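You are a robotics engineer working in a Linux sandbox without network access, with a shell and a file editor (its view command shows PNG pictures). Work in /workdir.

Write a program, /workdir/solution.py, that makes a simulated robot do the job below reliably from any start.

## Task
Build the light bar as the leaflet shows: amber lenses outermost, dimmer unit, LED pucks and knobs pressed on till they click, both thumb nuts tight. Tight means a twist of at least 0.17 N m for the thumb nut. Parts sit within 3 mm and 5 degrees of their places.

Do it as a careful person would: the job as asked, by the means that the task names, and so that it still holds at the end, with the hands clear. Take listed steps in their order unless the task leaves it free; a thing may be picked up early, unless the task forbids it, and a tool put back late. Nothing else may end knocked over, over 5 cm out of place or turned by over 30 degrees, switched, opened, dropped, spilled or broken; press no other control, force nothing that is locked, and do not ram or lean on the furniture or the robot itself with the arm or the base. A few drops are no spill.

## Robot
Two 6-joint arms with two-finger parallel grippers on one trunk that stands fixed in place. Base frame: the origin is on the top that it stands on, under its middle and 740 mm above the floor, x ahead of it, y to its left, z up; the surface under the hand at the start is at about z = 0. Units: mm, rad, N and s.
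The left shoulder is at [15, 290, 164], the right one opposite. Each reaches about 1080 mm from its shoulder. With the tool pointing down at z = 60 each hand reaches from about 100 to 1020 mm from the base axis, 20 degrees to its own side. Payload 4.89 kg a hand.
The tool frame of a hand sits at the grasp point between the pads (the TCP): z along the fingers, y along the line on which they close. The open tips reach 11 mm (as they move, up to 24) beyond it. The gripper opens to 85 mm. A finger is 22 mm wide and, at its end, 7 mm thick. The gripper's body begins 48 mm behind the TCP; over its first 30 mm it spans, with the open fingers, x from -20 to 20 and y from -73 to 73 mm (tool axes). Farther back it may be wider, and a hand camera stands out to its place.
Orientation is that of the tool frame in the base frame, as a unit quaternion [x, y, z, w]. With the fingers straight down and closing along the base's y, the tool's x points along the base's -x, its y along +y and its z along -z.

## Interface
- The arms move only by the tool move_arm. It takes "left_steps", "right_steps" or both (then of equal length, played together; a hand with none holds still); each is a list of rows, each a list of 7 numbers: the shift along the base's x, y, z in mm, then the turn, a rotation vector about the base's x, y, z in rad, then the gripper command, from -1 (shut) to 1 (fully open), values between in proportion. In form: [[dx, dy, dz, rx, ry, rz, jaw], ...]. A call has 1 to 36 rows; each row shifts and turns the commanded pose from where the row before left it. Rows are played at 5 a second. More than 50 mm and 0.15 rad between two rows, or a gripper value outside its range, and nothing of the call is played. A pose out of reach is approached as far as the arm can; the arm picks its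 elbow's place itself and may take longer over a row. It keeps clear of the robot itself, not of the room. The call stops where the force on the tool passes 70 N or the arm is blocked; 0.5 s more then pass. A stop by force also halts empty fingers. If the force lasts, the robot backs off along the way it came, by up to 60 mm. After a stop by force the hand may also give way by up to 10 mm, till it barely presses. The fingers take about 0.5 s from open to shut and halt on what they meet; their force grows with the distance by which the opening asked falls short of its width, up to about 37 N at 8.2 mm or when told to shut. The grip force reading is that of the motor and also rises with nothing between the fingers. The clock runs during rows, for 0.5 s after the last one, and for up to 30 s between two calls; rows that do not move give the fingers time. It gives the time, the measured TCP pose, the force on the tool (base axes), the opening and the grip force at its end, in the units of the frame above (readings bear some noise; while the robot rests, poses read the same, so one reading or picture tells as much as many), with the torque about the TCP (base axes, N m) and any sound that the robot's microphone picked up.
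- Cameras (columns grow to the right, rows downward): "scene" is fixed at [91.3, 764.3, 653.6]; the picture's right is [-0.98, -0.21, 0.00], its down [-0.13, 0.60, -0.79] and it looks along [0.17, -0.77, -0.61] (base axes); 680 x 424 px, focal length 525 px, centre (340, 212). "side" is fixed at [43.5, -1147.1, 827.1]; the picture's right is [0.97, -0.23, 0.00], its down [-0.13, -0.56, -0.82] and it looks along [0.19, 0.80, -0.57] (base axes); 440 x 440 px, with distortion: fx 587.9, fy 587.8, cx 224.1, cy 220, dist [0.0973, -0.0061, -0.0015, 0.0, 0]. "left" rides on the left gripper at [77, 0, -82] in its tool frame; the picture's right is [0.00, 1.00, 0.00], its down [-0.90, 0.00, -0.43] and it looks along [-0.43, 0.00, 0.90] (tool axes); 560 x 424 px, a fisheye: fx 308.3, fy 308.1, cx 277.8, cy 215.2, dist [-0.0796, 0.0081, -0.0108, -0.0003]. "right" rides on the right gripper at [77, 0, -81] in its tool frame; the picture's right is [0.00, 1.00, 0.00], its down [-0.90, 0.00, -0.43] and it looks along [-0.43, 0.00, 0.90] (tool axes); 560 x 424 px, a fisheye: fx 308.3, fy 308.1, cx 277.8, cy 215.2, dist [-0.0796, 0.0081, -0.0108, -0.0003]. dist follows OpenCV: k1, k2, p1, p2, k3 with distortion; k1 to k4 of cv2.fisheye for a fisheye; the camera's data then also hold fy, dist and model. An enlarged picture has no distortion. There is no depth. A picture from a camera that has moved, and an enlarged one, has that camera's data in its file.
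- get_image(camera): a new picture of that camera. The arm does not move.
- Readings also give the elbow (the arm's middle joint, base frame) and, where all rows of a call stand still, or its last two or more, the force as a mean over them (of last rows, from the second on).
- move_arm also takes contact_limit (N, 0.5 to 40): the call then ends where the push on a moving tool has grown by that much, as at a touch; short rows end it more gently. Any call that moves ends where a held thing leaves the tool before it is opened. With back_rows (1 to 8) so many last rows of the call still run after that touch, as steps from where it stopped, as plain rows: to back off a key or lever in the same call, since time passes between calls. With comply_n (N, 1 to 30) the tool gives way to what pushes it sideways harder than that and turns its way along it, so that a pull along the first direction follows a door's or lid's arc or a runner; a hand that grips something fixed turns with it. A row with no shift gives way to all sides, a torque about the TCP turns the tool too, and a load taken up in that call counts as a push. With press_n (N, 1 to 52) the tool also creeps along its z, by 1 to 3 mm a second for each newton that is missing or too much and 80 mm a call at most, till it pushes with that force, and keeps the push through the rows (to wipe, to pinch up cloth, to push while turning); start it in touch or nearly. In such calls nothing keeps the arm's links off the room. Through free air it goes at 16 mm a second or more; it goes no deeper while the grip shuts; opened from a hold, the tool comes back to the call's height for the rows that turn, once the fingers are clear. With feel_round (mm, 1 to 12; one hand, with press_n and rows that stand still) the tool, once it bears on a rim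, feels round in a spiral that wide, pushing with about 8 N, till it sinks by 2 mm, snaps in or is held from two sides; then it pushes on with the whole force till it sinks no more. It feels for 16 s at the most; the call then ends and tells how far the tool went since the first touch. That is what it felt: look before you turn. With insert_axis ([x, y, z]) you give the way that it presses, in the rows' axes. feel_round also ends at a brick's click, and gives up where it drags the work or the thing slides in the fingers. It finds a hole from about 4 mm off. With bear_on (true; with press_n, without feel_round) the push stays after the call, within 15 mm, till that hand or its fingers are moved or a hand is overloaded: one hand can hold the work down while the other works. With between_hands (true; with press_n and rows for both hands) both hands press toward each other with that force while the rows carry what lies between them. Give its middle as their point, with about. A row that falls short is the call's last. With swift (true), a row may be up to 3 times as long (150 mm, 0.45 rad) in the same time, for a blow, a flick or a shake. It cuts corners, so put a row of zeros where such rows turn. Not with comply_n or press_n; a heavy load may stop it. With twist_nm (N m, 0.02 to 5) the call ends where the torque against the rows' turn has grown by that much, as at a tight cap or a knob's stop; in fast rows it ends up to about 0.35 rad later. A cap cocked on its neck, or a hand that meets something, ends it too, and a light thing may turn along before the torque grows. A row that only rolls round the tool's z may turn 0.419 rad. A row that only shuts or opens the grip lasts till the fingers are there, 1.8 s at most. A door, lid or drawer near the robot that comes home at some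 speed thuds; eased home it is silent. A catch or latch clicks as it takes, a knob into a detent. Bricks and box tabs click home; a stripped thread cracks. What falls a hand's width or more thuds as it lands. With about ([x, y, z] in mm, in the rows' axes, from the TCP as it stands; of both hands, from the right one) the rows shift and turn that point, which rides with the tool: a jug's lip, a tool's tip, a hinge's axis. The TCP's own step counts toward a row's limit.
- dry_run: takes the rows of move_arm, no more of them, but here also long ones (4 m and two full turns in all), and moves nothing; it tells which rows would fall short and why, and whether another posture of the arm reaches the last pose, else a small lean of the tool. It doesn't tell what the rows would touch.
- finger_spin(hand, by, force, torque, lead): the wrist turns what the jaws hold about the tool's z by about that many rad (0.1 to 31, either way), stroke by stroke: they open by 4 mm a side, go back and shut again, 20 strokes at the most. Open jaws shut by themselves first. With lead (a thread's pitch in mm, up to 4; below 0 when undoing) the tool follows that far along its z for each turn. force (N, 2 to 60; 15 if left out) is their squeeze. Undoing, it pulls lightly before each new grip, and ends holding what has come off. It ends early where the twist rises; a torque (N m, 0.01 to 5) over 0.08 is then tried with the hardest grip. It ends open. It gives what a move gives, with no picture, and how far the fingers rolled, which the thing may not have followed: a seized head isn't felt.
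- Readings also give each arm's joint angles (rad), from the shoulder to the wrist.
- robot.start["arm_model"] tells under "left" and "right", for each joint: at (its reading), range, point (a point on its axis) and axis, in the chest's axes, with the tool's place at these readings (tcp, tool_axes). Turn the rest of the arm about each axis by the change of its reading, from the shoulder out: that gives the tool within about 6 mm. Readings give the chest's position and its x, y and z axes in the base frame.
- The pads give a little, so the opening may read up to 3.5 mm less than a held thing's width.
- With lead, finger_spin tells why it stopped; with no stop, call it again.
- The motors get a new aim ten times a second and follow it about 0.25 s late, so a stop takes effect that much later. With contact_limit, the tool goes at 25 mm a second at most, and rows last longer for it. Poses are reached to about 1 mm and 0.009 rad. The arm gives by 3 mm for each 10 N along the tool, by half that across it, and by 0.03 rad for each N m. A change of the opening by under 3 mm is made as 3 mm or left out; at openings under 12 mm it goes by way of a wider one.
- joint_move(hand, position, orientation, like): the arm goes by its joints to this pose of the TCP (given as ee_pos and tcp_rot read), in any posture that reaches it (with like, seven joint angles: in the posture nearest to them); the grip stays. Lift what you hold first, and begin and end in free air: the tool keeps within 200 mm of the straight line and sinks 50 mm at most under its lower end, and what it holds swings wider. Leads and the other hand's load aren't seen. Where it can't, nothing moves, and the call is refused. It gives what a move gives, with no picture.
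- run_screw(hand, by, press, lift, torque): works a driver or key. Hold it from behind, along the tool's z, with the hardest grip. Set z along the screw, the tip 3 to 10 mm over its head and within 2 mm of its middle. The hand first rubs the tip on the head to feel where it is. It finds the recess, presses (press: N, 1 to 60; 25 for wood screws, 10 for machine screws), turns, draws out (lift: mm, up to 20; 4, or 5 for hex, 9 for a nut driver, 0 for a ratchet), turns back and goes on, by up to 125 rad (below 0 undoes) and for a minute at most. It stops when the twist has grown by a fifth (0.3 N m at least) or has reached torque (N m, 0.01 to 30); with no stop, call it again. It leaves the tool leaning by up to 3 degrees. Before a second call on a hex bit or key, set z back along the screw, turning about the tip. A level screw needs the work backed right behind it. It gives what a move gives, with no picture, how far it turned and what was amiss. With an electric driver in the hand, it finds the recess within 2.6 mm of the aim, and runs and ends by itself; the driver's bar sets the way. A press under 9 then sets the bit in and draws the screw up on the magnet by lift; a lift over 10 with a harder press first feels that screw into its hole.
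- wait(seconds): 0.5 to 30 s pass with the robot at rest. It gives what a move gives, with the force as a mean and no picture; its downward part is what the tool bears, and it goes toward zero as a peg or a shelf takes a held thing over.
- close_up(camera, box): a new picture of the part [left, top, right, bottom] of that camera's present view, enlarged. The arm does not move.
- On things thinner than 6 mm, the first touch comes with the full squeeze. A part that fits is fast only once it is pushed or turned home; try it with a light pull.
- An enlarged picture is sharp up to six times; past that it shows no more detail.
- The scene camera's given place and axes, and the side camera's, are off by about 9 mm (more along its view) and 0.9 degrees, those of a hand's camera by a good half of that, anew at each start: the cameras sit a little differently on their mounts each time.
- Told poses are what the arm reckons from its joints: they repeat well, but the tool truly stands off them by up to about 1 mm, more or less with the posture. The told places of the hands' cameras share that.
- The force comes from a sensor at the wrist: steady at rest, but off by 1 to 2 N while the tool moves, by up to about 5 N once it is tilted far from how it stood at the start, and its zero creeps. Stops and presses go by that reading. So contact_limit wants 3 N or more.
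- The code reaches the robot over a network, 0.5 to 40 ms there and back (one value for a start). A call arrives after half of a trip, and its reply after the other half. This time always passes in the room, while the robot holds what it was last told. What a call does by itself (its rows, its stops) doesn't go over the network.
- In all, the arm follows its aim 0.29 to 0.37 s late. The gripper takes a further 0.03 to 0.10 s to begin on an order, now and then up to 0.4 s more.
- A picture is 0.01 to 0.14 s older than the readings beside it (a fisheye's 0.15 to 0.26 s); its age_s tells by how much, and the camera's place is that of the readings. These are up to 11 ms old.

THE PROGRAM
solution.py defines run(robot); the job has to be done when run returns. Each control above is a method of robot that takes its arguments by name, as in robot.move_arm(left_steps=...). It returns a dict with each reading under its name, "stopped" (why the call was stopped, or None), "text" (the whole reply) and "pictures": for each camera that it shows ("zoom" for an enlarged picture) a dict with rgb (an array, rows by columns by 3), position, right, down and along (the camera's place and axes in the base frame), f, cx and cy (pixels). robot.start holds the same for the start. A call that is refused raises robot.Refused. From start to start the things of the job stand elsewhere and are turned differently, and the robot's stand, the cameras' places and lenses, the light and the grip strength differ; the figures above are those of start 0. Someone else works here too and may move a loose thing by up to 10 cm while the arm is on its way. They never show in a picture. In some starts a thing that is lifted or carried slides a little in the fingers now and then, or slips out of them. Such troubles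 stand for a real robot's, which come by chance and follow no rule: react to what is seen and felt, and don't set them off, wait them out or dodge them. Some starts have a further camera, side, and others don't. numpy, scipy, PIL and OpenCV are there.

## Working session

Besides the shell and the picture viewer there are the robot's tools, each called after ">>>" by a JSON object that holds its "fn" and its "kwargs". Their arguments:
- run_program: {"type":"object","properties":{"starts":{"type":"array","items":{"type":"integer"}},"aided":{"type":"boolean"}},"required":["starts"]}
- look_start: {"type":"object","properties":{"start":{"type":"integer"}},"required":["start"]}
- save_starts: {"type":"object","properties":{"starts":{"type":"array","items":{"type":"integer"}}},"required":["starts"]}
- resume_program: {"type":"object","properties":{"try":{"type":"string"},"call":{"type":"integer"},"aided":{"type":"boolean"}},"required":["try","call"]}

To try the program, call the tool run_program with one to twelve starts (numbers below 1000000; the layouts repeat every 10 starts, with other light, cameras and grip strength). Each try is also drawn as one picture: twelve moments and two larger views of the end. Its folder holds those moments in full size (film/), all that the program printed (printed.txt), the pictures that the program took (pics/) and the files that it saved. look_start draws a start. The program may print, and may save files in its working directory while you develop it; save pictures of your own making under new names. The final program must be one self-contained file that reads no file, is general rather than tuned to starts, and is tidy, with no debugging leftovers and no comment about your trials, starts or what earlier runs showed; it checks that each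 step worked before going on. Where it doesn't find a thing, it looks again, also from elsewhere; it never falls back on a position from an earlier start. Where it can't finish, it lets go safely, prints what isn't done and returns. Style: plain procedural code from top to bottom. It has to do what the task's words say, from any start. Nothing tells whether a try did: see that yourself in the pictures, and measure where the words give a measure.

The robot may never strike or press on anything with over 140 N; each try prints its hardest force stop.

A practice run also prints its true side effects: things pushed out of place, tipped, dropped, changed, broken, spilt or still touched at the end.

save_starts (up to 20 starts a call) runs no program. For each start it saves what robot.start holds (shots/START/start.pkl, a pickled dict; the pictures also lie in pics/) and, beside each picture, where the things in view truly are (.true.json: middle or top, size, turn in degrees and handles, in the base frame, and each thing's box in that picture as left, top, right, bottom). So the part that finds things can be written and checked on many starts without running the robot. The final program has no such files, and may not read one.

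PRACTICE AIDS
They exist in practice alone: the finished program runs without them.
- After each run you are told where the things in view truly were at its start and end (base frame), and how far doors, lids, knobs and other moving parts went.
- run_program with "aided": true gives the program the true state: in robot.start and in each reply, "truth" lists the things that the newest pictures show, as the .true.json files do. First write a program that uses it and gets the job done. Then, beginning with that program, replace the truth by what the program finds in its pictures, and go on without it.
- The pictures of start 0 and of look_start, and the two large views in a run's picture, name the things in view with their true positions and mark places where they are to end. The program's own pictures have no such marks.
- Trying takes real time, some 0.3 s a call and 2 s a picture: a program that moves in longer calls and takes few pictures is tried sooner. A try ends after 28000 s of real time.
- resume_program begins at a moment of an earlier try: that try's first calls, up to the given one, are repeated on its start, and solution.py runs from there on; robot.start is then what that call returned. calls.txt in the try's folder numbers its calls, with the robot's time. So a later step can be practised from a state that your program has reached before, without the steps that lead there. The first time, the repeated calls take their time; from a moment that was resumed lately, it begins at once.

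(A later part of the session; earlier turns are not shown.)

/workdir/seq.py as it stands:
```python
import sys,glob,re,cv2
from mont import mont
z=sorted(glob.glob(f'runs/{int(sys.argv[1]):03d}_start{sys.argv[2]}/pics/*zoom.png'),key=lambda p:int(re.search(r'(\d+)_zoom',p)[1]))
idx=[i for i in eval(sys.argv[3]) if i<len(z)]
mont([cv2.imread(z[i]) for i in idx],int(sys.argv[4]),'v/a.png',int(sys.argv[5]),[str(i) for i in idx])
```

```bash
cd /workdir && sed -n 985,1590p solution.py
```

```text
    for slack in (2.5, 6):
        result = fit(view, bar, others, upright(point), STANDING, slack)
        place = apply(result.shift, point)
        if result.support > 0.52 and abs(place[2] - point[2]) < 3:
            job.bar = shifted(bar, upright(place, yaw_of(result.shift)) @ frame(-point))
            return view
    return None


def look_at_part(job, hand, part):
    """Measures anew where and which way up a part lies; gives it so, or None if it isn't there."""
    model = SHAPES[part.kind]
    view = take_view(job, hand, middle_of(part), min(max(model.radius, model.face / 2) + 22, 110))
    others = job.bar + job.loose
    found = locate(view, [part], others, 8, 0.1)
    if not (found and stands(part)):
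        found = best_first(found + locate(view, [part], others, 8, 0.1, ANYHOW))
    rivals = identify(view, part.kind, base_of(part), others, 12)
    if found:
        rivals = [rival for rival in rivals
                  if rival.score > found[0].score + 4 and rival.pose[:3, 2] @ part.pose[:3, 2] < 0.98]
    for best in (rivals + found)[:1]:
        if best.support > 0.65 or best.score > 20:
            return loose_part(job, part.kind, best.pose, best.support)
    return None


def look_at_held(job):
    """Measures anew how the part sits in the fingers; False if it isn't seen there."""
    held = job.held
    model = SHAPES[held.kind]
    if held.kind == "cover":
        middle, radius = apply(tool_pose(job, held.hand), (60, 0, -5)), 80
    else:
        middle = apply(held_things(job)[0].pose, (0, 0, model.face / 2))
        radius = np.hypot(model.radius, model.face / 2) + 8
    view = take_view(job, held.hand, middle, radius)
    tool, part = tool_pose(job, held.hand), held_things(job)[0]
    pads = tool @ frame((tip_reach(held.width) - 7) * UP)
    best = fit(view, [part], job.bar, pads, GRIPPED, 1.5)
    if best.support < 0.8:
        for drop, tilt in product((0, 4, 8, 12), (0, -12, 12, -24, 24)):
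            slid = shifted([part], raised(nudge(pads, np.array([0, 0, 0, 0, tilt * DEGREE, 0])), -drop))
            for result in locate(view, slid, job.bar, 10, 0, GRIPPED, 1, pads):
                if result.score > best.score + 8:
                    best = result
    if best.support > 0.6:
        held.grip = inv(tool) @ best.pose
    return best.support > 0.6

# ---------------------------------------------------------------- planning

def bearer_of(job, step):
    """The thing on the bar that takes a step's part."""
    place = apply(job.bar[0].pose, (step.x, 0, step.z))
    return min((one for one in job.bar if one.kind == step.on), key=lambda one: norm(one.pose[:3, 3] - place))


def seat_of(job, step):
    seat = job.bar[0].pose @ frame((step.x, 0, step.z))
    if step.on != "heat sink":
        seat[:2, 3] = bearer_of(job, step).pose[:2, 3]
    return seat


def placing_pose(seat, spin, grip):
    return seat @ upright((0, 0, 0), spin) @ inv(grip)


def grip_width(kind, grip):
    return width_of(thing(kind, grip), np.array([0, 1, 0]))


def plan_placing(job, hand, kind, grip, seat):
    """The turn of a gripped part on a seat that leaves the gripper most room, or None."""
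    options = [Record(tool=placing_pose(seat, spin, grip), width=grip_width(kind, grip) + 12, cost=0, spin=spin)
               for spin in (YAWS if SHAPES[kind].is_round else (0, np.pi))]
    best = roomiest(job, hand, options, seat[:3, 3])
    return best and best.spin


def upright_lean(grip):
    """The lean of the tool at which a gripped part is upright; held by its ends, it never is."""
    return np.arctan2(grip[0, 2], -grip[2, 2]) if abs(grip[1, 2]) < 0.7 else np.pi / 2


def resting_lean(grip):
    """The lean at which to set a gripped part down: upright if the tool can, else lying, else head down."""
    leans = wrapped(upright_lean(grip) + np.array([0, 90, -90, 180]) * DEGREE)
    return next(lean for lean in leans if -42 * DEGREE < lean < 66 * DEGREE)


def resting_tilt(grip):
    return tilt_of(pointing_down((0, 0, 0), 0, resting_lean(grip)) @ grip)


def suits(kind, grip):
    """Whether a part can be fitted as it is held. A nut has to sit on the axis about which the wrist turns."""
    if fingertip_height(inv(grip), grip_width(kind, grip)) < SHAPES[kind].tips - 2.5:
        return False
    if kind == "thumb nut":
        return abs(upright_lean(grip)) < 3 * DEGREE and norm(grip[:2, 3]) < 1.8
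    return -26 * DEGREE < upright_lean(grip) < 50 * DEGREE


def squared(kind, grip):
    """How a part sits once the pads have turned it square to them."""
    across = grip[1, :3]
    square = across * (1, 1, 0) if SHAPES[kind].is_round and abs(across[2]) < 0.7 else np.round(across)
    return grip @ nudge(SHAPES[kind].solids[0][0], np.r_[0, 0, 0, np.cross(square, across)])


def grasp_yaws(part, skew):
    """The yaws at which the pads meet a part about squarely, but for a skew."""
    model = SHAPES[part.kind]
    x, y, z = part.pose[:3, :3].T
    if model.is_round and norm(z[:2]) < 0.35:
        return YAWS
    axes = (np.cross(UP, z), z) if model.is_round else (y,) if model.radius > OPEN else (x, y)
    return [np.arctan2(-axis[0], axis[1]) + skew + turn for axis in axes if abs(axis[2]) < 0.35 for turn in (0, np.pi)]


def grasp_pose(part, yaw, lean, lift, aside):
    """The tool pose that sets the lowest corner of the fingertips at the part's gripping height.

    On a fallen part they also stay short of the side on which it is to be set down.
    """
    middle, across = middle_of(part), heading(yaw + np.pi / 2)
    place = middle + aside * heading(yaw)
    place += across * (extent(part, across) - width_of(part, across) / 2 - across @ middle)
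    place[2] = part.pose[2, 3] + SHAPES[part.kind].tips
    if not stands(part):
        place[2] = max(middle[2] - max(9, 22 * abs(np.sin(lean))), base_of(part)[2] + 2)
    tips = pointing_down(place + (14 + lift) * UP, yaw, lean) @ frame((14 - 11 * abs(np.sin(lean))) / np.cos(lean) * UP)
    if not stands(part):
        rest = resting_lean(inv(tips) @ part.pose)
        down = tips[:3, :3] @ (-np.sin(rest), 0, np.cos(rest))
        excess = down @ tips[:3, 3] + 11 * abs(np.sin(rest)) + 1.5 - extent(part, down)
        tips[:3, 3] -= max(excess, 0) * down
    return tips @ frame(-tip_reach(width_of(part, across)) * UP)


def grasp_options(job, hand, part, lean, skew=0.0):
    """Grasps at a lean that take no tray's rim and no other part between the fingers.

    One costs more if it leaves the part unrighted, twists it, holds little of it, meets what it
    lies on, was blocked before, or puts something between the part and the camera.
    """
    pose, size = solids_of([part])[0]
    axis = apply(pose, np.linspace(-1, 1, 41)[:, None] * size[2] * UP)
    others = solids_of(without(job.bar, part) + job.loose)
    beneath = [solid for solid in others if gap(base_of(part)[None], [solid])[0] < 1.5]
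    beside = [solid for solid in others if part.kind != "cover" and gap(pose[None, :3, 3], [solid])[0] < 40]
    rims = walls_of(job.trays)
    asides = (0, 6, -6) if stands(part) else (0, 6, -6, 9, -9)
    options = []
    for yaw in grasp_yaws(part, skew):
        width = width_of(part, heading(yaw + np.pi / 2))
        pinch = points_on([block(11, width / 2 + 7, tip_reach(width) - 38, tip_reach(width))])
        camera = raised(grasp_pose(part, yaw, lean, 0, 0), 2 * size[2] + 10) @ job.camera_in_tool[hand]
        is_hidden = not unhidden(camera, axis[20:21], others)[0]
        for lift, aside in (*product((0, 3), asides), (6, 0)):
            tool = grasp_pose(part, yaw, lean, lift, aside)
            grip = inv(tool) @ part.pose
            twist = norm(turn_of(squared(part.kind, grip) @ inv(grip)))
            x, _, z = apply(inv(tool), axis).T
            bite = 2 * size[2] * np.mean((np.abs(x) < 11) & (z < tip_reach(width)))
            pinched = apply(tool, pinch)
            clash = -gap(pinched, beneath).min(initial=0)
            misses = sum(norm(apply(tool, (0, 20, 0)) - spot) < 12 for spot in job.misses)
            cost = (4 * resting_tilt(grip) + 10 * twist + 0.5 * max(0, 8 - bite) + 3 * (clash + misses + is_hidden)
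                    + abs(lean) + 0.6 * (lift + abs(aside)))
            if bite > 2.5 and width < OPEN - 10 and gap(pinched, rims).min() > 0 and gap(pinched, beside).min() > -4:
                options.append(Record(tool=tool, width=width + 12, cost=cost, yaw=yaw, style=(lean, lift, aside)))
    return options


def plan_grasp(job, part, step, skew):
    """The most upright grasp from which a part can be fitted, else the best one for setting it down, or None."""
    hands, others = nearest_first(middle_of(part)), []
    for hand in hands:
        make_room(job, hand)
        for lean in np.r_[0:61:7.5, -30, -37.5] * DEGREE:
            grasp = roomiest(job, hand, grasp_options(job, hand, part, lean, skew), base_of(part))
            if grasp:
                grip = squared(part.kind, inv(grasp.tool) @ part.pose)
                if suits(part.kind, grip) and plan_placing(job, hand, part.kind, grip, seat_of(job, step)) is not None:
                    return grasp
                others.append(grasp)
    return min(others, key=lambda grasp: grasp.rank + 2 * hands.index(grasp.hand), default=None)


# ---------------------------------------------------------------- handling a part

def close_on(job, hand, part, goal):
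    """Lowers the open fingers round a part and shuts them; True if they hold something of its width."""
    above = raised(goal, tool_pose(job, hand)[2, 3] - goal[2, 3] - 4)
    if not move(job, hand, [above, goal], 2.5, contact_limit=4):
        if not is_at(job, hand, goal, 4):
            job.misses += list(apply(goal, [(0, 20, 0), (0, -20, 0)]))
            return False
        move(job, hand, [raised(tool_pose(job, hand), 2)])
    width = width_of(part, goal[:3, 1])
    if 0.85 * width - 4 < open_to(job, hand, 0) < width + 2:
        return True
    open_to(job, hand, width + 12)
    return False


def pick(job, part, step):
    """Grips a loose part, or brings the list up to date if it lies otherwise."""
    job.loose = without(job.loose, part)
    for skew in np.array([0, 20, -20, 40, -40]) * DEGREE:
        grasp = plan_grasp(job, part, step, skew)
        if grasp:
            break
    else:
        job.dead_ends.append(part)
        return
    hand = grasp.hand
    make_room(job, hand)
    set_jaw(job, hand, grasp.width)
    clear = extent(part, UP) + 10 - fingertip_height(grasp.tool, grasp.width - 12)
    if not travel(job, hand, raised(grasp.tool, max(CARRY_HEIGHT - base_of(part)[2], clear))):
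        return
    move(job, hand, [raised(grasp.tool, clear)], 5, contact_limit=6)
    seen = look_at_part(job, hand, part) or part.is_sure and thing(part.kind, part.pose)
    yaws = [yaw for yaw in grasp_yaws(seen or part, skew) if abs(wrapped(yaw - grasp.yaw)) < 0.2]
    if not seen:
        job.dead_ends.append(part)
    elif not yaws or seen.pose[:3, 2] @ part.pose[:3, 2] < 0.97:
        job.loose.insert(0, seen)
    elif close_on(job, hand, seen, grasp_pose(seen, yaws[0], *grasp.style)):
        grip = squared(part.kind, inv(tool_pose(job, hand)) @ seen.pose)
        job.held = Record(kind=part.kind, hand=hand, grip=grip, width=opening(job, hand))
        job.is_home = False
        return
    else:
        job.loose.append(seen)
    rise(job, hand)


def let_go(job):
    hand = job.held.hand
    open_to(job, hand, opening(job, hand) + 12)
    job.held = None
    rise(job, hand)


def free_spots(job, room):
    """Places on the bench with about so much room round them, those that both hands reach first."""
    places = np.stack(np.meshgrid(np.arange(230, 440, 15), np.arange(-600, 601, 15), [8]), -1).reshape(-1, 3)
    places = places[gap(places, obstacles(job)) > 35]
    tall = POST + job.backdrop + solids_of(job.bar + job.loose)
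    costs = norm(places[:, :2] - (380, 0), axis=1) + 10 * np.maximum(room - gap(places, tall), 0)
    return [np.array([x, y, floor_at(job, (x, y))]) for x, y, _ in places[np.argsort(costs)]]


def can_be_righted(job, hand, part):
    """Whether a hand can take a lying part so that it may set it down upright."""
    options = [option for lean in (-30, 60) for option in grasp_options(job, hand, part, lean * DEGREE)
               if not any(option.style[1:]) and resting_tilt(inv(option.tool) @ part.pose) < 0.1]
    return roomiest(job, hand, options, base_of(part)) is not None


def plan_set_down(job):
    """A tool pose that rests the held part on a free spot, as nearly upright as the grip allows, or None."""
    held = job.held
    lying = abs(np.cos(resting_tilt(held.grip))) < 0.7
    for choosy in (lying, False):
        for spot in free_spots(job, 120 if lying else 50)[:240:6]:
            options = []
            for yaw in YAWS:
                tool = pointing_down(spot, yaw, resting_lean(held.grip))
                tool = frame(spot - base_of(thing(held.kind, tool @ held.grip))) @ tool
                part = thing(held.kind, tool @ held.grip)
                is_free = gap(footprint(part), obstacles(job)).min() > 10
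                if is_free and (not choosy or can_be_righted(job, held.hand, part)):
                    options.append(Record(tool=tool, width=held.width + 12, cost=0))
            best = roomiest(job, held.hand, options, spot)
            if best:
                return best.tool
    return None


def set_down(job):
    """Puts the held part down, to be taken anew."""
    held = job.held
    hand = held.hand
    rise(job, hand)
    if not still_holds(job):
        return
    look_at_held(job)
    goal = plan_set_down(job)
    if goal is not None and travel(job, hand, raised(goal, CARRY_HEIGHT)):
        if move(job, hand, [raised(goal, 14)], 5, contact_limit=6):
            move(job, hand, [raised(goal, -6)], 1.0, contact_limit=4)
        if still_holds(job):
            job.loose.insert(0, loose_part(job, held.kind, goal @ held.grip, 0))
            let_go(job)


def hover_by_seat(job, step):
    """Brings the held part next to its seat and measures the seat; gives the part's turn on it."""
    held = job.held
    for _ in range(3):
        seat = seat_of(job, step)
        spin = plan_placing(job, held.hand, step.kind, held.grip, seat)
        if spin is None:
            return None
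        above = raised(placing_pose(seat, spin, held.grip), CARRY_HEIGHT - seat[2, 3])
        aside = seat[:3, 1] * np.sign(seat[0, 1]) * 100 if step.kind == "cover" else above[:3, 0] * (-25, -25, 0)
        travel(job, held.hand, frame(aside) @ above)
        if not still_holds(job):
            return None
        view = look_at_bar(job, held.hand, seat[:3, 3])
        if view:
            bearer = bearer_of(job, step)
            if step.on != "heat sink":
                others = without(job.bar, bearer) + held_things(job)
                result = fit(view, [bearer], others, bearer.pose, LOOSE_FIT, 1.2)
                if result.support > 0.6:
                    bearer.pose[:2, 3] = result.pose[:2, 3]
            return spin
        find_bar(job, [held.hand])
    return None


def work_in(job, step):
    """Works the held part, under a light push, past a peg's end or a lens's edge on which it has caught."""
    hand = job.held.hand
    if step.on == "peg":
        stand_still(job, hand, 3, press_n=10, feel_round=2, insert_axis=[0, 0, -1])
    elif step.kind == "cover":
        way = [(0, 0, 0), *(1.3 * heading(eighth * np.pi / 4) for eighth in range(17)), (0, 0, 0)]
        play(job, hand, [shift + [0, 0, 0, job.jaw[hand]] for shift in np.diff(way, axis=0).tolist()], press_n=8)


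def lower_onto_seat(job, step):
    """Sets the held part into its seat; True if it went in as deep as it should."""
    held = job.held
    hand = held.hand
    for offset in ((0, 0), (0, 0), (0.9, 0), (-0.9, 0), (0, 0.9), (0, -0.9)):
        rise(job, hand)
        spin = hover_by_seat(job, step) if still_holds(job) and suits(step.kind, held.grip) else None
        if spin is None:
            return False
        seat = seat_of(job, step) @ frame((*offset, 0))
        move(job, hand, [raised(placing_pose(seat, spin, held.grip), CARRY_HEIGHT - seat[2, 3])])
        move(job, hand, [raised(placing_pose(seat, spin, held.grip), step.entry + 8)], 5, contact_limit=6)
        if not (still_holds(job) and look_at_held(job) and suits(step.kind, held.grip)):
            return False
        goal = placing_pose(seat, spin, held.grip)
        move(job, hand, [raised(goal, step.entry + 3)], 3, contact_limit=6)
        touched = not move(job, hand, [raised(goal, -9)], 1.0, contact_limit=10)
        if touched and tool_pose(job, hand)[2, 3] - goal[2, 3] > step.rest:
            work_in(job, step)
        if not still_holds(job):
            return False
        if touched and tool_pose(job, hand)[2, 3] - goal[2, 3] < step.rest or is_fast(job):
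            return True
    return False


def tighten(job):
    """Screws the held nut down till it takes the torque without turning on. The bar may slide along with the hand."""
    hand = job.held.hand
    start = tool_pose(job, hand)
    for _ in range(8):
        note(job, job.robot.finger_spin(hand=hand, by=31, force=20, torque=NUT_TORQUE, lead=1.0))
        job.is_home = "rose to the torque asked" in job.reply["text"] and job.reply["fingers rolled"] < 0.5
        if job.is_home:
            job.bar = shifted(job.bar, frame(change_between(start, tool_pose(job, hand))[:3] * (1, 1, 0)))
            return


def press_home(job, hand, step):
    """Pushes a part straight down with the fingertips till it clicks."""
    seat = seat_of(job, step)
    width = 14 if step.kind == "dimmer unit" else 0
    top = apply(seat, (0, 0, SHAPES[step.kind].face + 2 + tip_reach(width)))
    options = [Record(tool=pointing_down(top, yaw_of(seat) + turn), width=width, cost=abs(np.sin(turn)))
               for turn in (YAWS if SHAPES[step.kind].is_round else (0, np.pi))]
    for hand in (hand, HANDS[hand == "left"]):
        make_room(job, hand)
        best = roomiest(job, hand, options, seat[:3, 3])
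        if best:
            break
    else:
        return
    goal = best.tool
    set_jaw(job, hand, width)
    if not travel(job, hand, raised(goal, max(CARRY_HEIGHT + 28 - goal[2, 3], 15))):
        return
    for force in (34, 48):
        if not job.is_home:
            move(job, hand, [raised(goal, 6)], 5, contact_limit=6)
            move(job, hand, [raised(goal, -5)], 1.0, contact_limit=4)
            stand_still(job, hand, 12, press_n=force)
            move(job, hand, [raised(tool_pose(job, hand), 0.35 * force + 6)], 5)
    rise(job, hand)


def inspect(job, hand, step, least_support):
    """Looks at a step's seat from the side; gives the part that is seen there, or None, and whether it sits well."""
    tool = tool_pose(job, hand)
    if np.pi - tilt_of(tool) > 10 * DEGREE:
        outward = np.sign(tool[:2, 1] @ (tool[:2, 3] - job.foot[hand]))
        set_jaw(job, hand, 14)
        move(job, hand, [tool @ frame((0, 70 * outward, 0))])
    height = step.rest / 2 if step.fixing and not job.is_home else 0
    job.bar.append(thing(step.kind, raised(seat_of(job, step), height)))
    view = look_at_bar(job, hand, apply(job.bar[-1].pose, (0, 0, SHAPES[step.kind].face / 2)))
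    part = job.bar.pop()
    if not view:
        find_bar(job, [hand])
        return None, False
    others = job.bar if step.kind != "cover" else []
    result = fit(view, [part], others, part.pose, ASKEW, 2.0)
    if result.support < least_support or not has_tint(view, thing(step.kind, result.pose)):
        return None, False
    points = visible_edges(view, [part], others)[:, :3]
    strays = norm(project(view, apply(result.shift, points)) - project(view, points), axis=1)
    return thing(step.kind, result.pose), strays.max() < 2.0 * pixels_per_mm(view, part.pose[:3, 3])


# ---------------------------------------------------------------- the job

def stud_room(job, pose):
    """How far the studs of the heat sink at a pose stay from the post and from the arms' feet."""
    studs = [apply(pose, (x, 0, 0))[:2] for x in STUDS]
    return min(min(norm(stud), norm(stud - foot) - 25) for stud in studs for foot in job.foot.values())


def plan_sliding(job):
    """A pose for the heat sink, close to where it stands, that leaves the hands room at its studs."""
    start = job.bar[0].pose
    others = walls_of(job.trays) + solids_of(job.loose)
    best = Record(pose=start, worth=stud_room(job, start) + 20)
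    for x, y, turn in product(range(0, 36, 7), (-14, 0, 14), range(-21, 22, 3)):
        pose = frame((x, y, 0)) @ start @ upright((0, 0, 0), turn * DEGREE)
        worth = min(stud_room(job, pose), 205) - 0.1 * np.hypot(x, y) - 0.2 * abs(turn)
        if worth > best.worth and gap(footprint(thing("heat sink", pose)), others).min() > 12:
            best = Record(pose=pose, worth=worth)
    return best.pose


def slide_sink(job, goal):
    """Slides the bare heat sink to a pose, unless it is there."""
    for hand in 2 * nearest_first(goal[:3, 3]):
        sink = job.bar[0]
        if norm(change_between(sink.pose, goal) * (1, 1, 1, 140, 140, 140)) < 8:
            return
        make_room(job, hand)
        grasp = roomiest(job, hand, grasp_options(job, hand, sink, 0), base_of(sink))
        if not grasp:
            continue
        set_jaw(job, hand, grasp.width)
        if travel(job, hand, raised(grasp.tool, CARRY_HEIGHT)) and close_on(job, hand, sink, grasp.tool):
            start = tool_pose(job, hand)
            move(job, hand, [raised(goal @ inv(sink.pose) @ start, 1)], 2, contact_limit=20)
            shift = tool_pose(job, hand) @ inv(start)
            job.bar = shifted(job.bar, upright((*shift[:2, 3], 0), yaw_of(shift)))
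            open_to(job, hand, grasp.width)
        rise(job, hand)
        if not look_at_bar(job, hand, apply(job.bar[0].pose, (0, 0, PLATE))):
            find_bar(job, HANDS)


def add_to_bar(job, step):
    job.bar.append(thing(step.kind, seat_of(job, step)))
    if step.kind == "dimmer unit":
        job.bar += [thing("peg", job.bar[0].pose @ frame((x, 0, SHAFT_TOP))) for x in SHAFTS]


def claim_seat(job, step, place):
    """Makes the free seat of its kind at a place the step's own; False if there is none."""
    for other in job.steps:
        if other.kind == step.kind and norm(seat_of(job, other)[:2, 3] - place[:2]) < 12:
            step.x, other.x = other.x, step.x
            return True
    return False


def fell_into_seat(job, step):
    """Looks whether a lost part stands in a free seat of its kind, and claims that; gives the hand that saw it."""
    for other in [other for other in job.steps if other.kind == step.kind]:
        view = look_down_on(job, seat_of(job, other)[:3, 3], 70)
        part, sits_well = inspect(job, view.hand, other, 0.78) if view else (None, False)
        part = sits_well and look_at_part(job, view.hand, part)
        if part and stands(part) and claim_seat(job, step, middle_of(part)):
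            return view.hand
    return None


def bring_to_seat(job, step):
    """One attempt to get a part into a step's seat; gives the hand that is there then, or None."""
    if not still_holds(job) and is_missing(job, step.kind):
        hand = job.lost_at and fell_into_seat(job, step)
        if hand:
            return hand
        survey(job)
    for part in [part for part in job.loose if part.kind == step.kind and not job.held][:1]:
        pick(job, part, step)
        if job.held and part.pose[2, 3] > PLATE / 2 and is_fast(job):
            if suits(step.kind, job.held.grip) and claim_seat(job, step, middle_of(part)):
                job.is_home = step.fixing == "click"
                return job.held.hand
            job.dead_ends.append(part)
            let_go(job)
    if still_holds(job) and lower_onto_seat(job, step):
        return job.held.hand
    if still_holds(job):
        set_down(job)
    return None


def install(job, step):
    """Fits one part; True once it is seen in its seat, and has clicked or is tight where it must."""
    job.is_home, job.lost_at = False, []
    for _ in range(16):
        hand = bring_to_seat(job, step)
        if not hand:
            continue
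        if job.held:
            if step.fixing == "screw":
                tighten(job)
            let_go(job)
        part, sits_well = inspect(job, hand, step, 0.6)
        if sits_well and step.fixing == "click" and not job.is_home:
            press_home(job, hand, step)
        if sits_well and (job.is_home or not step.fixing):
            add_to_bar(job, step)
            return True
        if part:
            job.loose.insert(0, part)
        else:
            job.lost_at.insert(0, seat_of(job, step)[:2, 3])
    return False


def leaflet_steps():
    """Each part in the leaflet's order: what takes it, its places along the bar, its height,
    how far above that it begins to go in and may come to rest, and how it is fixed."""
    table = [("dimmer unit", "heat sink", (0.0,), PLATE, 5, 4.5, "click"),
             ("LED puck", "heat sink", RINGS, PLATE, 4, 3.5, "click"),
             ("reflector cup", "heat sink", RINGS, PLATE, 5, 1.8, None),
             ("amber lens", "reflector cup", RINGS[::3], PLATE + 28.5, 6, 2.5, None),
             ("opal lens", "reflector cup", RINGS[1:3], PLATE + 28.5, 6, 2.5, None),
             ("spacer sleeve", "peg", STUDS, PLATE, 55, 4, None),
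             ("cover", "heat sink", (0.0,), PLATE, 12, 1, None),
             ("thumb nut", "peg", STUDS, PLATE + 46, 9, 8, "screw"),
             ("knob", "peg", SHAFTS, PLATE + 47, 9, 5, "click")]
    return [Record(kind=kind, on=on, x=x, z=z, entry=entry, rest=rest, fixing=fixing)
            for kind, on, places, z, entry, rest, fixing in table for x in places]


def new_job(robot):
    start = robot.start
    job = Record(robot=robot, reply=start, steps=leaflet_steps(), loose=[], trays=[], backdrop=[], surveys=0,
                 dead_ends=[], misses=[], lost_at=[], held=None, is_home=False, tare=0.0,
                 jaw={}, aim={}, foot={}, mount={}, camera_in_tool={})
    bare_sink = [thing("heat sink", np.eye(4))] + [thing("peg", frame((x, 0, STUD_TOP))) for x in STUDS]
    job.bar = shifted(bare_sink, upright((0, 0, 0), np.pi / 2))
    for hand in HANDS:
        job.jaw[hand] = 1.0
        job.aim[hand] = tool_pose(job, hand)
        job.foot[hand] = np.array(start["arm_model"][hand]["point"][0][:2]) + start["chest position"][:2]
        job.mount[hand] = np.eye(4)
        job.camera_in_tool[hand] = inv(tool_pose(job, hand)) @ camera_pose(start["pictures"][hand])
    return job


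def build(job):
    """Works through the leaflet, taking each step off the list when it is done."""
    for hand in HANDS:
        park(job, hand)
    if not find_bar(job, HANDS):
        print("The heat sink was not found.")
        return
    for hand in HANDS:
        if not (calibrate(job, hand) or find_bar(job, HANDS) and calibrate(job, hand)):
            print(f"The {hand} camera could not be calibrated.")
            return
    survey(job)
    slide_sink(job, plan_sliding(job))
    while job.steps and install(job, job.steps[0]):
        job.steps.pop(0)


def run(robot):
    job = new_job(robot)
    try:
        build(job)
    except robot.Refused as refusal:
        print("A call was refused:", refusal)
    if still_holds(job):
        set_down(job)
    for hand in HANDS:
        park(job, hand)
    if job.steps:
        print("Not done:", ", ".join(step.kind for step in job.steps))
    else:
        print("The light bar is built.")
```

```bash
cd /workdir && ls runs/049_start196 | head; cat runs/049_start196/printed.txt; tail -n 5 runs/049_start196/calls.txt; wc -l runs/049_start196/calls.txt runs/049_start181/calls.txt runs/049_start190/calls.txt; ls runs/049_start196/pics | tail -n 30; ls runs/049_start196/pics/*zoom.png | wc -l
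```

```text
calls.txt
film
film.png
pics
printed.txt
solution.py
Not done: cover, thumb nut, thumb nut, knob, knob
827 1544.2 s move_arm
828 1545.2 s wait
829 1545.2 s close_up
830 1576.9 s move_arm
831 1581.2 s move_arm
  831 runs/049_start196/calls.txt
 1594 runs/049_start181/calls.txt
  854 runs/049_start190/calls.txt
 3279 total
825_zoom.json
825_zoom.png
831_zoom.json
831_zoom.png
834_zoom.json
834_zoom.png
838_zoom.json
838_zoom.png
841_zoom.json
841_zoom.png
845_zoom.json
845_zoom.png
849_zoom.json
849_zoom.png
856_zoom.json
856_zoom.png
861_zoom.json
861_zoom.png
864_zoom.json
864_zoom.png
868_zoom.json
868_zoom.png
871_zoom.json
871_zoom.png
875_zoom.json
875_zoom.png
879_zoom.json
879_zoom.png
886_zoom.json
886_zoom.png
125
```

```bash
cd /workdir && grep -v dry_run runs/049_start196/calls.txt | tail -n 150 | cut -c1-170 | head -120
```

```text
586 977.7 s close_up
587 980.8 s move_arm
588 981.8 s wait
589 981.9 s close_up
590 985.4 s move_arm
591 987.3 s move_arm
592 988.3 s wait
593 988.3 s close_up
594 991.5 s move_arm
595 992.5 s wait
596 992.6 s close_up
598 1002.7 s move_arm
599 1003.7 s wait
600 1003.7 s close_up
602 1008.2 s move_arm
603 1009.2 s wait
604 1009.2 s close_up
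607 1044.8 s move_arm
608 1047.9 s move_arm
609 1048.9 s wait
610 1048.9 s close_up
611 1063.6 s move_arm
612 1067.9 s move_arm
613 1070.0 s move_arm
614 1071.0 s wait
615 1071.0 s close_up
616 1074.2 s move_arm
617 1075.2 s wait
618 1075.2 s close_up
619 1078.3 s move_arm
620 1080.2 s move_arm
621 1081.2 s wait
622 1081.2 s close_up
623 1084.3 s move_arm
624 1085.4 s wait
625 1085.4 s close_up
638 1095.3 s move_arm
676 1100.3 s move_arm
677 1101.3 s wait
678 1101.3 s close_up
680 1105.8 s move_arm
681 1106.8 s wait
682 1106.8 s close_up
685 1142.4 s move_arm
686 1145.5 s move_arm
687 1146.5 s wait
688 1146.5 s close_up
689 1162.0 s move_arm
690 1166.3 s move_arm
691 1168.4 s move_arm
692 1169.5 s wait
693 1169.5 s close_up
694 1172.6 s move_arm
695 1173.6 s wait
696 1173.6 s close_up
697 1176.8 s move_arm
698 1178.6 s move_arm
699 1179.7 s wait
700 1179.7 s close_up
701 1183.0 s move_arm
702 1184.0 s wait
703 1184.0 s close_up
705 1193.6 s move_arm
706 1194.6 s wait
707 1194.6 s close_up
709 1199.1 s move_arm
710 1200.1 s wait
711 1200.1 s close_up
714 1235.7 s move_arm
715 1238.8 s move_arm
716 1239.8 s wait
717 1239.8 s close_up
718 1258.1 s move_arm
719 1262.4 s move_arm
720 1264.8 s move_arm
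721 1265.8 s wait
722 1265.8 s close_up
723 1269.0 s move_arm
724 1270.0 s wait
725 1270.0 s close_up
726 1273.1 s move_arm
727 1275.0 s move_arm
728 1276.0 s wait
729 1276.1 s close_up
730 1279.2 s move_arm
731 1280.2 s wait
732 1280.2 s close_up
745 1289.5 s move_arm
759 1293.8 s move_arm
760 1294.8 s wait
761 1294.8 s close_up
763 1299.3 s move_arm
764 1300.3 s wait
765 1300.3 s close_up
768 1335.9 s move_arm
769 1339.0 s move_arm
770 1340.0 s wait
771 1340.0 s close_up
772 1356.6 s move_arm
773 1360.9 s move_arm
774 1363.1 s move_arm
775 1364.1 s wait
776 1364.2 s close_up
777 1367.3 s move_arm
778 1368.3 s wait
779 1368.3 s close_up
780 1371.5 s move_arm
781 1373.4 s move_arm
782 1374.4 s wait
783 1374.4 s close_up
784 1377.5 s move_arm
785 1378.5 s wait
786 1378.6 s close_up
788 1391.4 s move_arm
789 1392.4 s wait
790 1392.4 s close_up
792 1397.0 s move_arm
793 1398.0 s wait
794 1398.1 s close_up
797 1433.6 s move_arm
```

```bash
cd /workdir && python3 seq.py 49 196 "range(68,92)" 6 300; sed -n 325,558p solution.py
```

```text
def project(view, points):
    local = (points - view.camera[:3, 3]) @ view.camera[:3, :3]
    return local[:, :2] / np.maximum(local[:, 2:], 1) * view.f + view.centre


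def in_picture(view, points):
    pixels = project(view, points)
    return ((pixels > 5) & (pixels < np.array(view.image.shape[1::-1]) - 6)).all(axis=1)


def pixels_per_mm(view, point):
    return view.f / norm(point - view.camera[:3, 3])


def sample(image, pixels):
    pixels = pixels.astype(np.float32)
    return cv2.remap(image, pixels[..., 0], pixels[..., 1], cv2.INTER_CUBIC,
                     borderMode=cv2.BORDER_REPLICATE)


def unhidden(camera, points, solids, margin=0.8):
    rays = camera[:3, 3] - points
    lengths = norm(rays, axis=1, keepdims=True)
    steps = np.minimum(np.arange(2.5, lengths.max(initial=5), 3)[:, None, None], lengths - 30) / lengths
    gaps = gap((points + steps * rays).reshape(-1, 3), solids)
    return gaps.reshape(len(steps), len(points)).min(axis=0) > margin


def shown_edges(view, one):
    """The edges that a thing turns toward the camera: point, outward, tangent, shade."""
    model = SHAPES[one.kind]
    edges = model.edges
    eye = apply(inv(one.pose), view.camera[:3, 3])
    if abs(eye[2] - model.face / 2) < 0.25 * norm(eye):
        edges = edges[edges[:, 9] == 0]
    rays = eye[:2] - edges[:, :2]
    facing = (rays * edges[:, 3:5]).sum(axis=1) / (norm(rays, axis=1) + 1e-6)
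    edges = edges[(facing >= edges[:, 10]) & (facing <= edges[:, 11])]
    turn = one.pose[:3, :3].T
    edges = np.c_[apply(one.pose, edges[:, :3]), edges[:, 3:6] @ turn, edges[:, 6:9] @ turn, edges[:, 9]]
    return edges[unhidden(view.camera, edges[:, :3], [(one.pose @ pose, size) for pose, size in model.body], -0.1)]


def visible_edges(view, group, others):
    """The edges of a group of things that nothing hides in the view."""
    rows = []
    for one in group:
        edges = shown_edges(view, one)
        edges = edges[in_picture(view, edges[:, :3])]
        rows.append(edges[unhidden(view.camera, edges[:, :3], view.gripper + solids_of(without(group + others, one)))])
    return np.vstack(rows)


def match_edges(view, edges, shift, reach):
    """Looks across each edge, by up to reach pixels, for the step in colour that makes it."""
    pixels, outer, ahead = (project(view, apply(shift, edges[:, :3] + 0.01 * offset))
                            for offset in (0, edges[:, 3:6], edges[:, 6:9]))
    along = (ahead - pixels) / norm(ahead - pixels, axis=1, keepdims=True)
    across = along[:, ::-1] * (1, -1)
    across *= np.where((across * (outer - pixels)).sum(axis=1, keepdims=True) < 0, -1, 1)
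    offsets = np.arange(-reach - 1, reach + 1.01, 0.5)
    scan = pixels[:, None] + across[:, None] * offsets[:, None]
    profile = np.mean([sample(view.image, scan + k * along[:, None]) for k in (-2, -1, 0, 1, 2)], axis=0)
    step = profile[:, 2:] - profile[:, :-2]
    strength = np.where(edges[:, 9:] * step.sum(axis=2) >= 0, norm(step, axis=2), 0)
    before, here, after = strength[:, :-2], strength[:, 1:-1], strength[:, 2:]
    offsets = offsets[2:-2]
    peaks = (here > before) & (here >= after) & (here > view.noise)
    score = peaks * np.sqrt(here) * np.exp(-(offsets / reach) ** 2)
    rows = np.flatnonzero(peaks.any(axis=1))
    best = score[rows].argmax(axis=1)
    a, b, c = before[rows, best], here[rows, best], after[rows, best]
    offset = offsets[best] + 0.25 * (a - c) / (a - 2 * b + c)
    return Record(points=edges[rows, :3], across=across[rows],
                  pixels=pixels[rows] + across[rows] * offset[:, None])


def misfit(view, match, shift):
    pixels = project(view, apply(shift, match.points))
    return ((pixels - match.pixels) * match.across).sum(axis=1)


def nudge(axes, amounts):
    """The shift of the whole space that moves a frame by amounts along and about its own axes."""
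    return axes @ frame(amounts[:3], amounts[3:]) @ inv(axes)


def robust_step(errors, slopes, amounts):
    """The change of amounts that best cancels the errors and keeps the amounts small; stray errors count for little."""
    step = np.zeros(6)
    for _ in range(15):
        weighted = slopes / (1 + (errors + step @ slopes) ** 2)
        step = -np.linalg.solve(weighted @ slopes.T + np.eye(6), weighted @ errors + amounts)
    return step


def fit(view, group, others, axes, spread, slack):
    """Shifts a group of things as one, from up to slack mm off, onto its edges in the view.

    The support is the share of its edges that are found there, the score their
    number less the number of those that are not.
    """
    edges = visible_edges(view, group, others)
    if len(edges) < 16:
        return Record(shift=np.eye(4), pose=group[0].pose, support=0.0, score=0)
    if SHAPES[group[0].kind].is_round:
        spread = spread * (1, 1, 1, 1, 1, 0)
    scale = pixels_per_mm(view, edges[:, :3].mean(axis=0))
    finest = max(2.0, 0.4 * scale)
    amounts = np.zeros(6)
    for reach in np.geomspace(max(slack * scale, finest), finest, 5):
        match = match_edges(view, edges, nudge(axes, amounts * spread), reach)
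        errors, *varied = (misfit(view, match, nudge(axes, (amounts + step) * spread)) * 5 / reach
                           for step in np.eye(7)[:, 1:] / 1000)
        amounts += robust_step(errors, 1000 * (varied - errors), amounts)
    shift = nudge(axes, amounts * spread)
    found = (np.abs(misfit(view, match, shift)) < 0.45 * finest).sum()
    return Record(shift=shift, pose=shift @ group[0].pose, support=found / len(edges), score=2 * found - len(edges))


def edge_field(view, plane, cell, span):
    """The view laid flat on a plane, as the doubled direction of its edges in each cell."""
    ticks = np.arange(-span, span + 1) * cell
    points = apply(plane, np.stack(np.meshgrid(ticks, ticks, [0]), -1).reshape(-1, 3))
    smooth = cv2.GaussianBlur(view.image, (0, 0), 0.3 * cell * pixels_per_mm(view, plane[:3, 3]))
    flat = sample(smooth, project(view, points).reshape(len(ticks), len(ticks), 2))
    gx, gy = (cv2.Sobel(cv2.GaussianBlur(flat, (0, 0), 0.8), -1, 1 - k, k) / 8 for k in (0, 1))
    field = np.dstack([(gx * gx - gy * gy).sum(axis=2), (2 * gx * gy).sum(axis=2)])
    field /= (gx * gx + gy * gy).sum(axis=2, keepdims=True) + view.noise ** 2
    return field * in_picture(view, points).reshape(len(ticks), len(ticks), 1)


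def candidates(view, one, reach, swing, count):
    """Likely level shifts of a thing, within reach and swing, by the run of its edges; and their grain."""
    model = SHAPES[one.kind]
    plane = frame((*middle_of(one)[:2], apply(one.pose, [(0, 0, 0), model.face * UP])[:, 2].max()))
    edges = shown_edges(view, one)
    edges = edges[np.abs(edges[:, 2] - plane[2, 3]) < max(4.5, 500 / reach)]
    eye = view.camera[:3, 3] - plane[:3, 3]
    rays = np.array([edges[:, :3], edges[:, :3] + 0.01 * edges[:, 6:9]]) - view.camera[:3, 3]
    points, ahead = eye - rays * eye[2] / rays[..., 2:]
    directions = np.arctan2((ahead - points)[:, 1], (ahead - points)[:, 0]) + np.pi / 2
    radius = norm(points, axis=1).max(initial=1)
    cell = max(np.clip(reach / 60, 0.4, 1.1), radius / 80, 0.9 / pixels_per_mm(view, plane[:3, 3]))
    span, rim = int(reach / cell), int(radius / cell) + 2
    field = edge_field(view, plane, cell, span + rim)
    turns = int(0 if model.is_round and abs(one.pose[2, 2]) > 0.99 else swing * radius / (2.5 * cell))
    best = np.zeros((2 * span + 1, 2 * span + 1), np.float32)
    best_yaw = np.zeros_like(best)
    for yaw in np.arange(-turns, turns + 1) * swing / max(turns, 1):
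        template = np.zeros((2 * rim + 1, 2 * rim + 1, 2), np.float32)
        columns, rows = np.rint(apply(upright((0, 0, 0), yaw), points)[:, :2] / cell + rim).astype(int).T
        doubled = 2 * (directions + yaw)
        np.add.at(template, (rows, columns), np.c_[np.cos(doubled), np.sin(doubled)] / max(len(edges), 1))
        score = cv2.matchTemplate(field, template, cv2.TM_CCORR)
        best_yaw[score > best] = yaw
        best = np.maximum(best, score)
    shifts = []
    while len(shifts) < count and best.max() > 0.15:
        row, column = np.unravel_index(best.argmax(), best.shape)
        place = ((column - span) * cell, (row - span) * cell, 0)
        shifts.append(plane @ upright(place, best_yaw[row, column]) @ inv(plane))
        cv2.circle(best, (int(column), int(row)), int(6 / cell), 0, -1)
    return shifts, cell


def tinted(colours, tint):
    shares = (colours[..., ::2] + 1) / (colours[..., 1:2] + 1)
    return ((shares > tint[0]) & (shares < tint[1])).all(axis=-1)


def has_tint(view, one):
    points, middle = shown_edges(view, one)[:, :3], middle_of(one)
    points = np.vstack([middle + share * (points - middle) for share in (0.6, 0.85)])
    points = points[in_picture(view, points) & unhidden(view.camera, points, view.gripper)]
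    if len(points) == 0:
        return False
    return tinted(sample(view.image, project(view, points)[None]), SHAPES[one.kind].tint).mean() > 0.3


def best_first(results):
    return sorted(results, key=lambda result: -result.score)


def locate(view, group, others, reach, swing, spread=STANDING, count=2, axes=None):
    """Where the view shows a group of things, sought by the first of them; the best fit first."""
    lead = group[0]
    axes = centre_of(lead) if axes is None else axes
    twins = [middle_of(one) for one in others if one.kind == lead.kind]
    shifts, cell = candidates(view, lead, reach, swing, count + len(twins))
    shifts = [shift for shift in shifts if all(norm(apply(shift, middle_of(lead)) - twin) > 10 for twin in twins)]
    found = []
    for shift in shifts[:count]:
        moved = shifted(group, shift)
        if SHAPES[lead.kind].radius > 100 or has_tint(view, moved[0]):
            found.append(fit(view, moved, others, shift @ axes, spread, 3 * cell + 0.4 * spread[2]))
    return best_first([result for result in found if result.support > 0.6])


def attitudes(kind):
    """Ways in which a part may have come to rest."""
    tips = [(0, 0, 0)] + [tip for tilt in (18, 60, 90, 120) for tip in ((tilt, 0, 0), (0, tilt, 0))]
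    if SHAPES[kind].is_round:
        tips = [(0, tilt, 0) for tilt in range(0, 181, 30)]
    return [upright((0, 0, 0), yaw * DEGREE) @ frame(turn=np.array(tip) * DEGREE) for tip in tips
            for yaw in range(0, 1 if tip[1] in (0, 180) and SHAPES[kind].is_round else 360, 30)]


def identify(view, kind, place, others, reach):
    """Fits a part that rests in any way within reach of a place; the best fit first."""
    found = []
    for attitude in attitudes(kind):
        guess = thing(kind, frame(place - base_of(thing(kind, attitude))) @ attitude)
        level = np.r_[ANYHOW[:3], 0.01 + ANYHOW[3:] * np.abs(attitude[2, :3])]
        for spread in (level, ANYHOW):
            found += locate(view, [guess], others, reach, 0.27, spread, 2 if reach > 30 else 1)
    return best_first(found)


def would_hide(view, one, known):
    """Whether a thing would cover much of a known one that the view shows whole."""
    for other in known:
        rest = without(known, other)
        if norm(middle_of(other) - middle_of(one)) < 40:
            shown, left = (len(visible_edges(view, [other], rest + screen)) for screen in ([], [one]))
            if left < 0.6 * shown and fit(view, [other], rest, centre_of(other), ASKEW, 2.5).support > 0.8:
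                return True
    return False


def patches(views, tint, known):
    """Flat solids round the areas of the table that have a tint and that no known solid explains."""
    cell = 2.0
    xs, ys = np.arange(-40, 640, cell), np.arange(-720, 720, cell)
```

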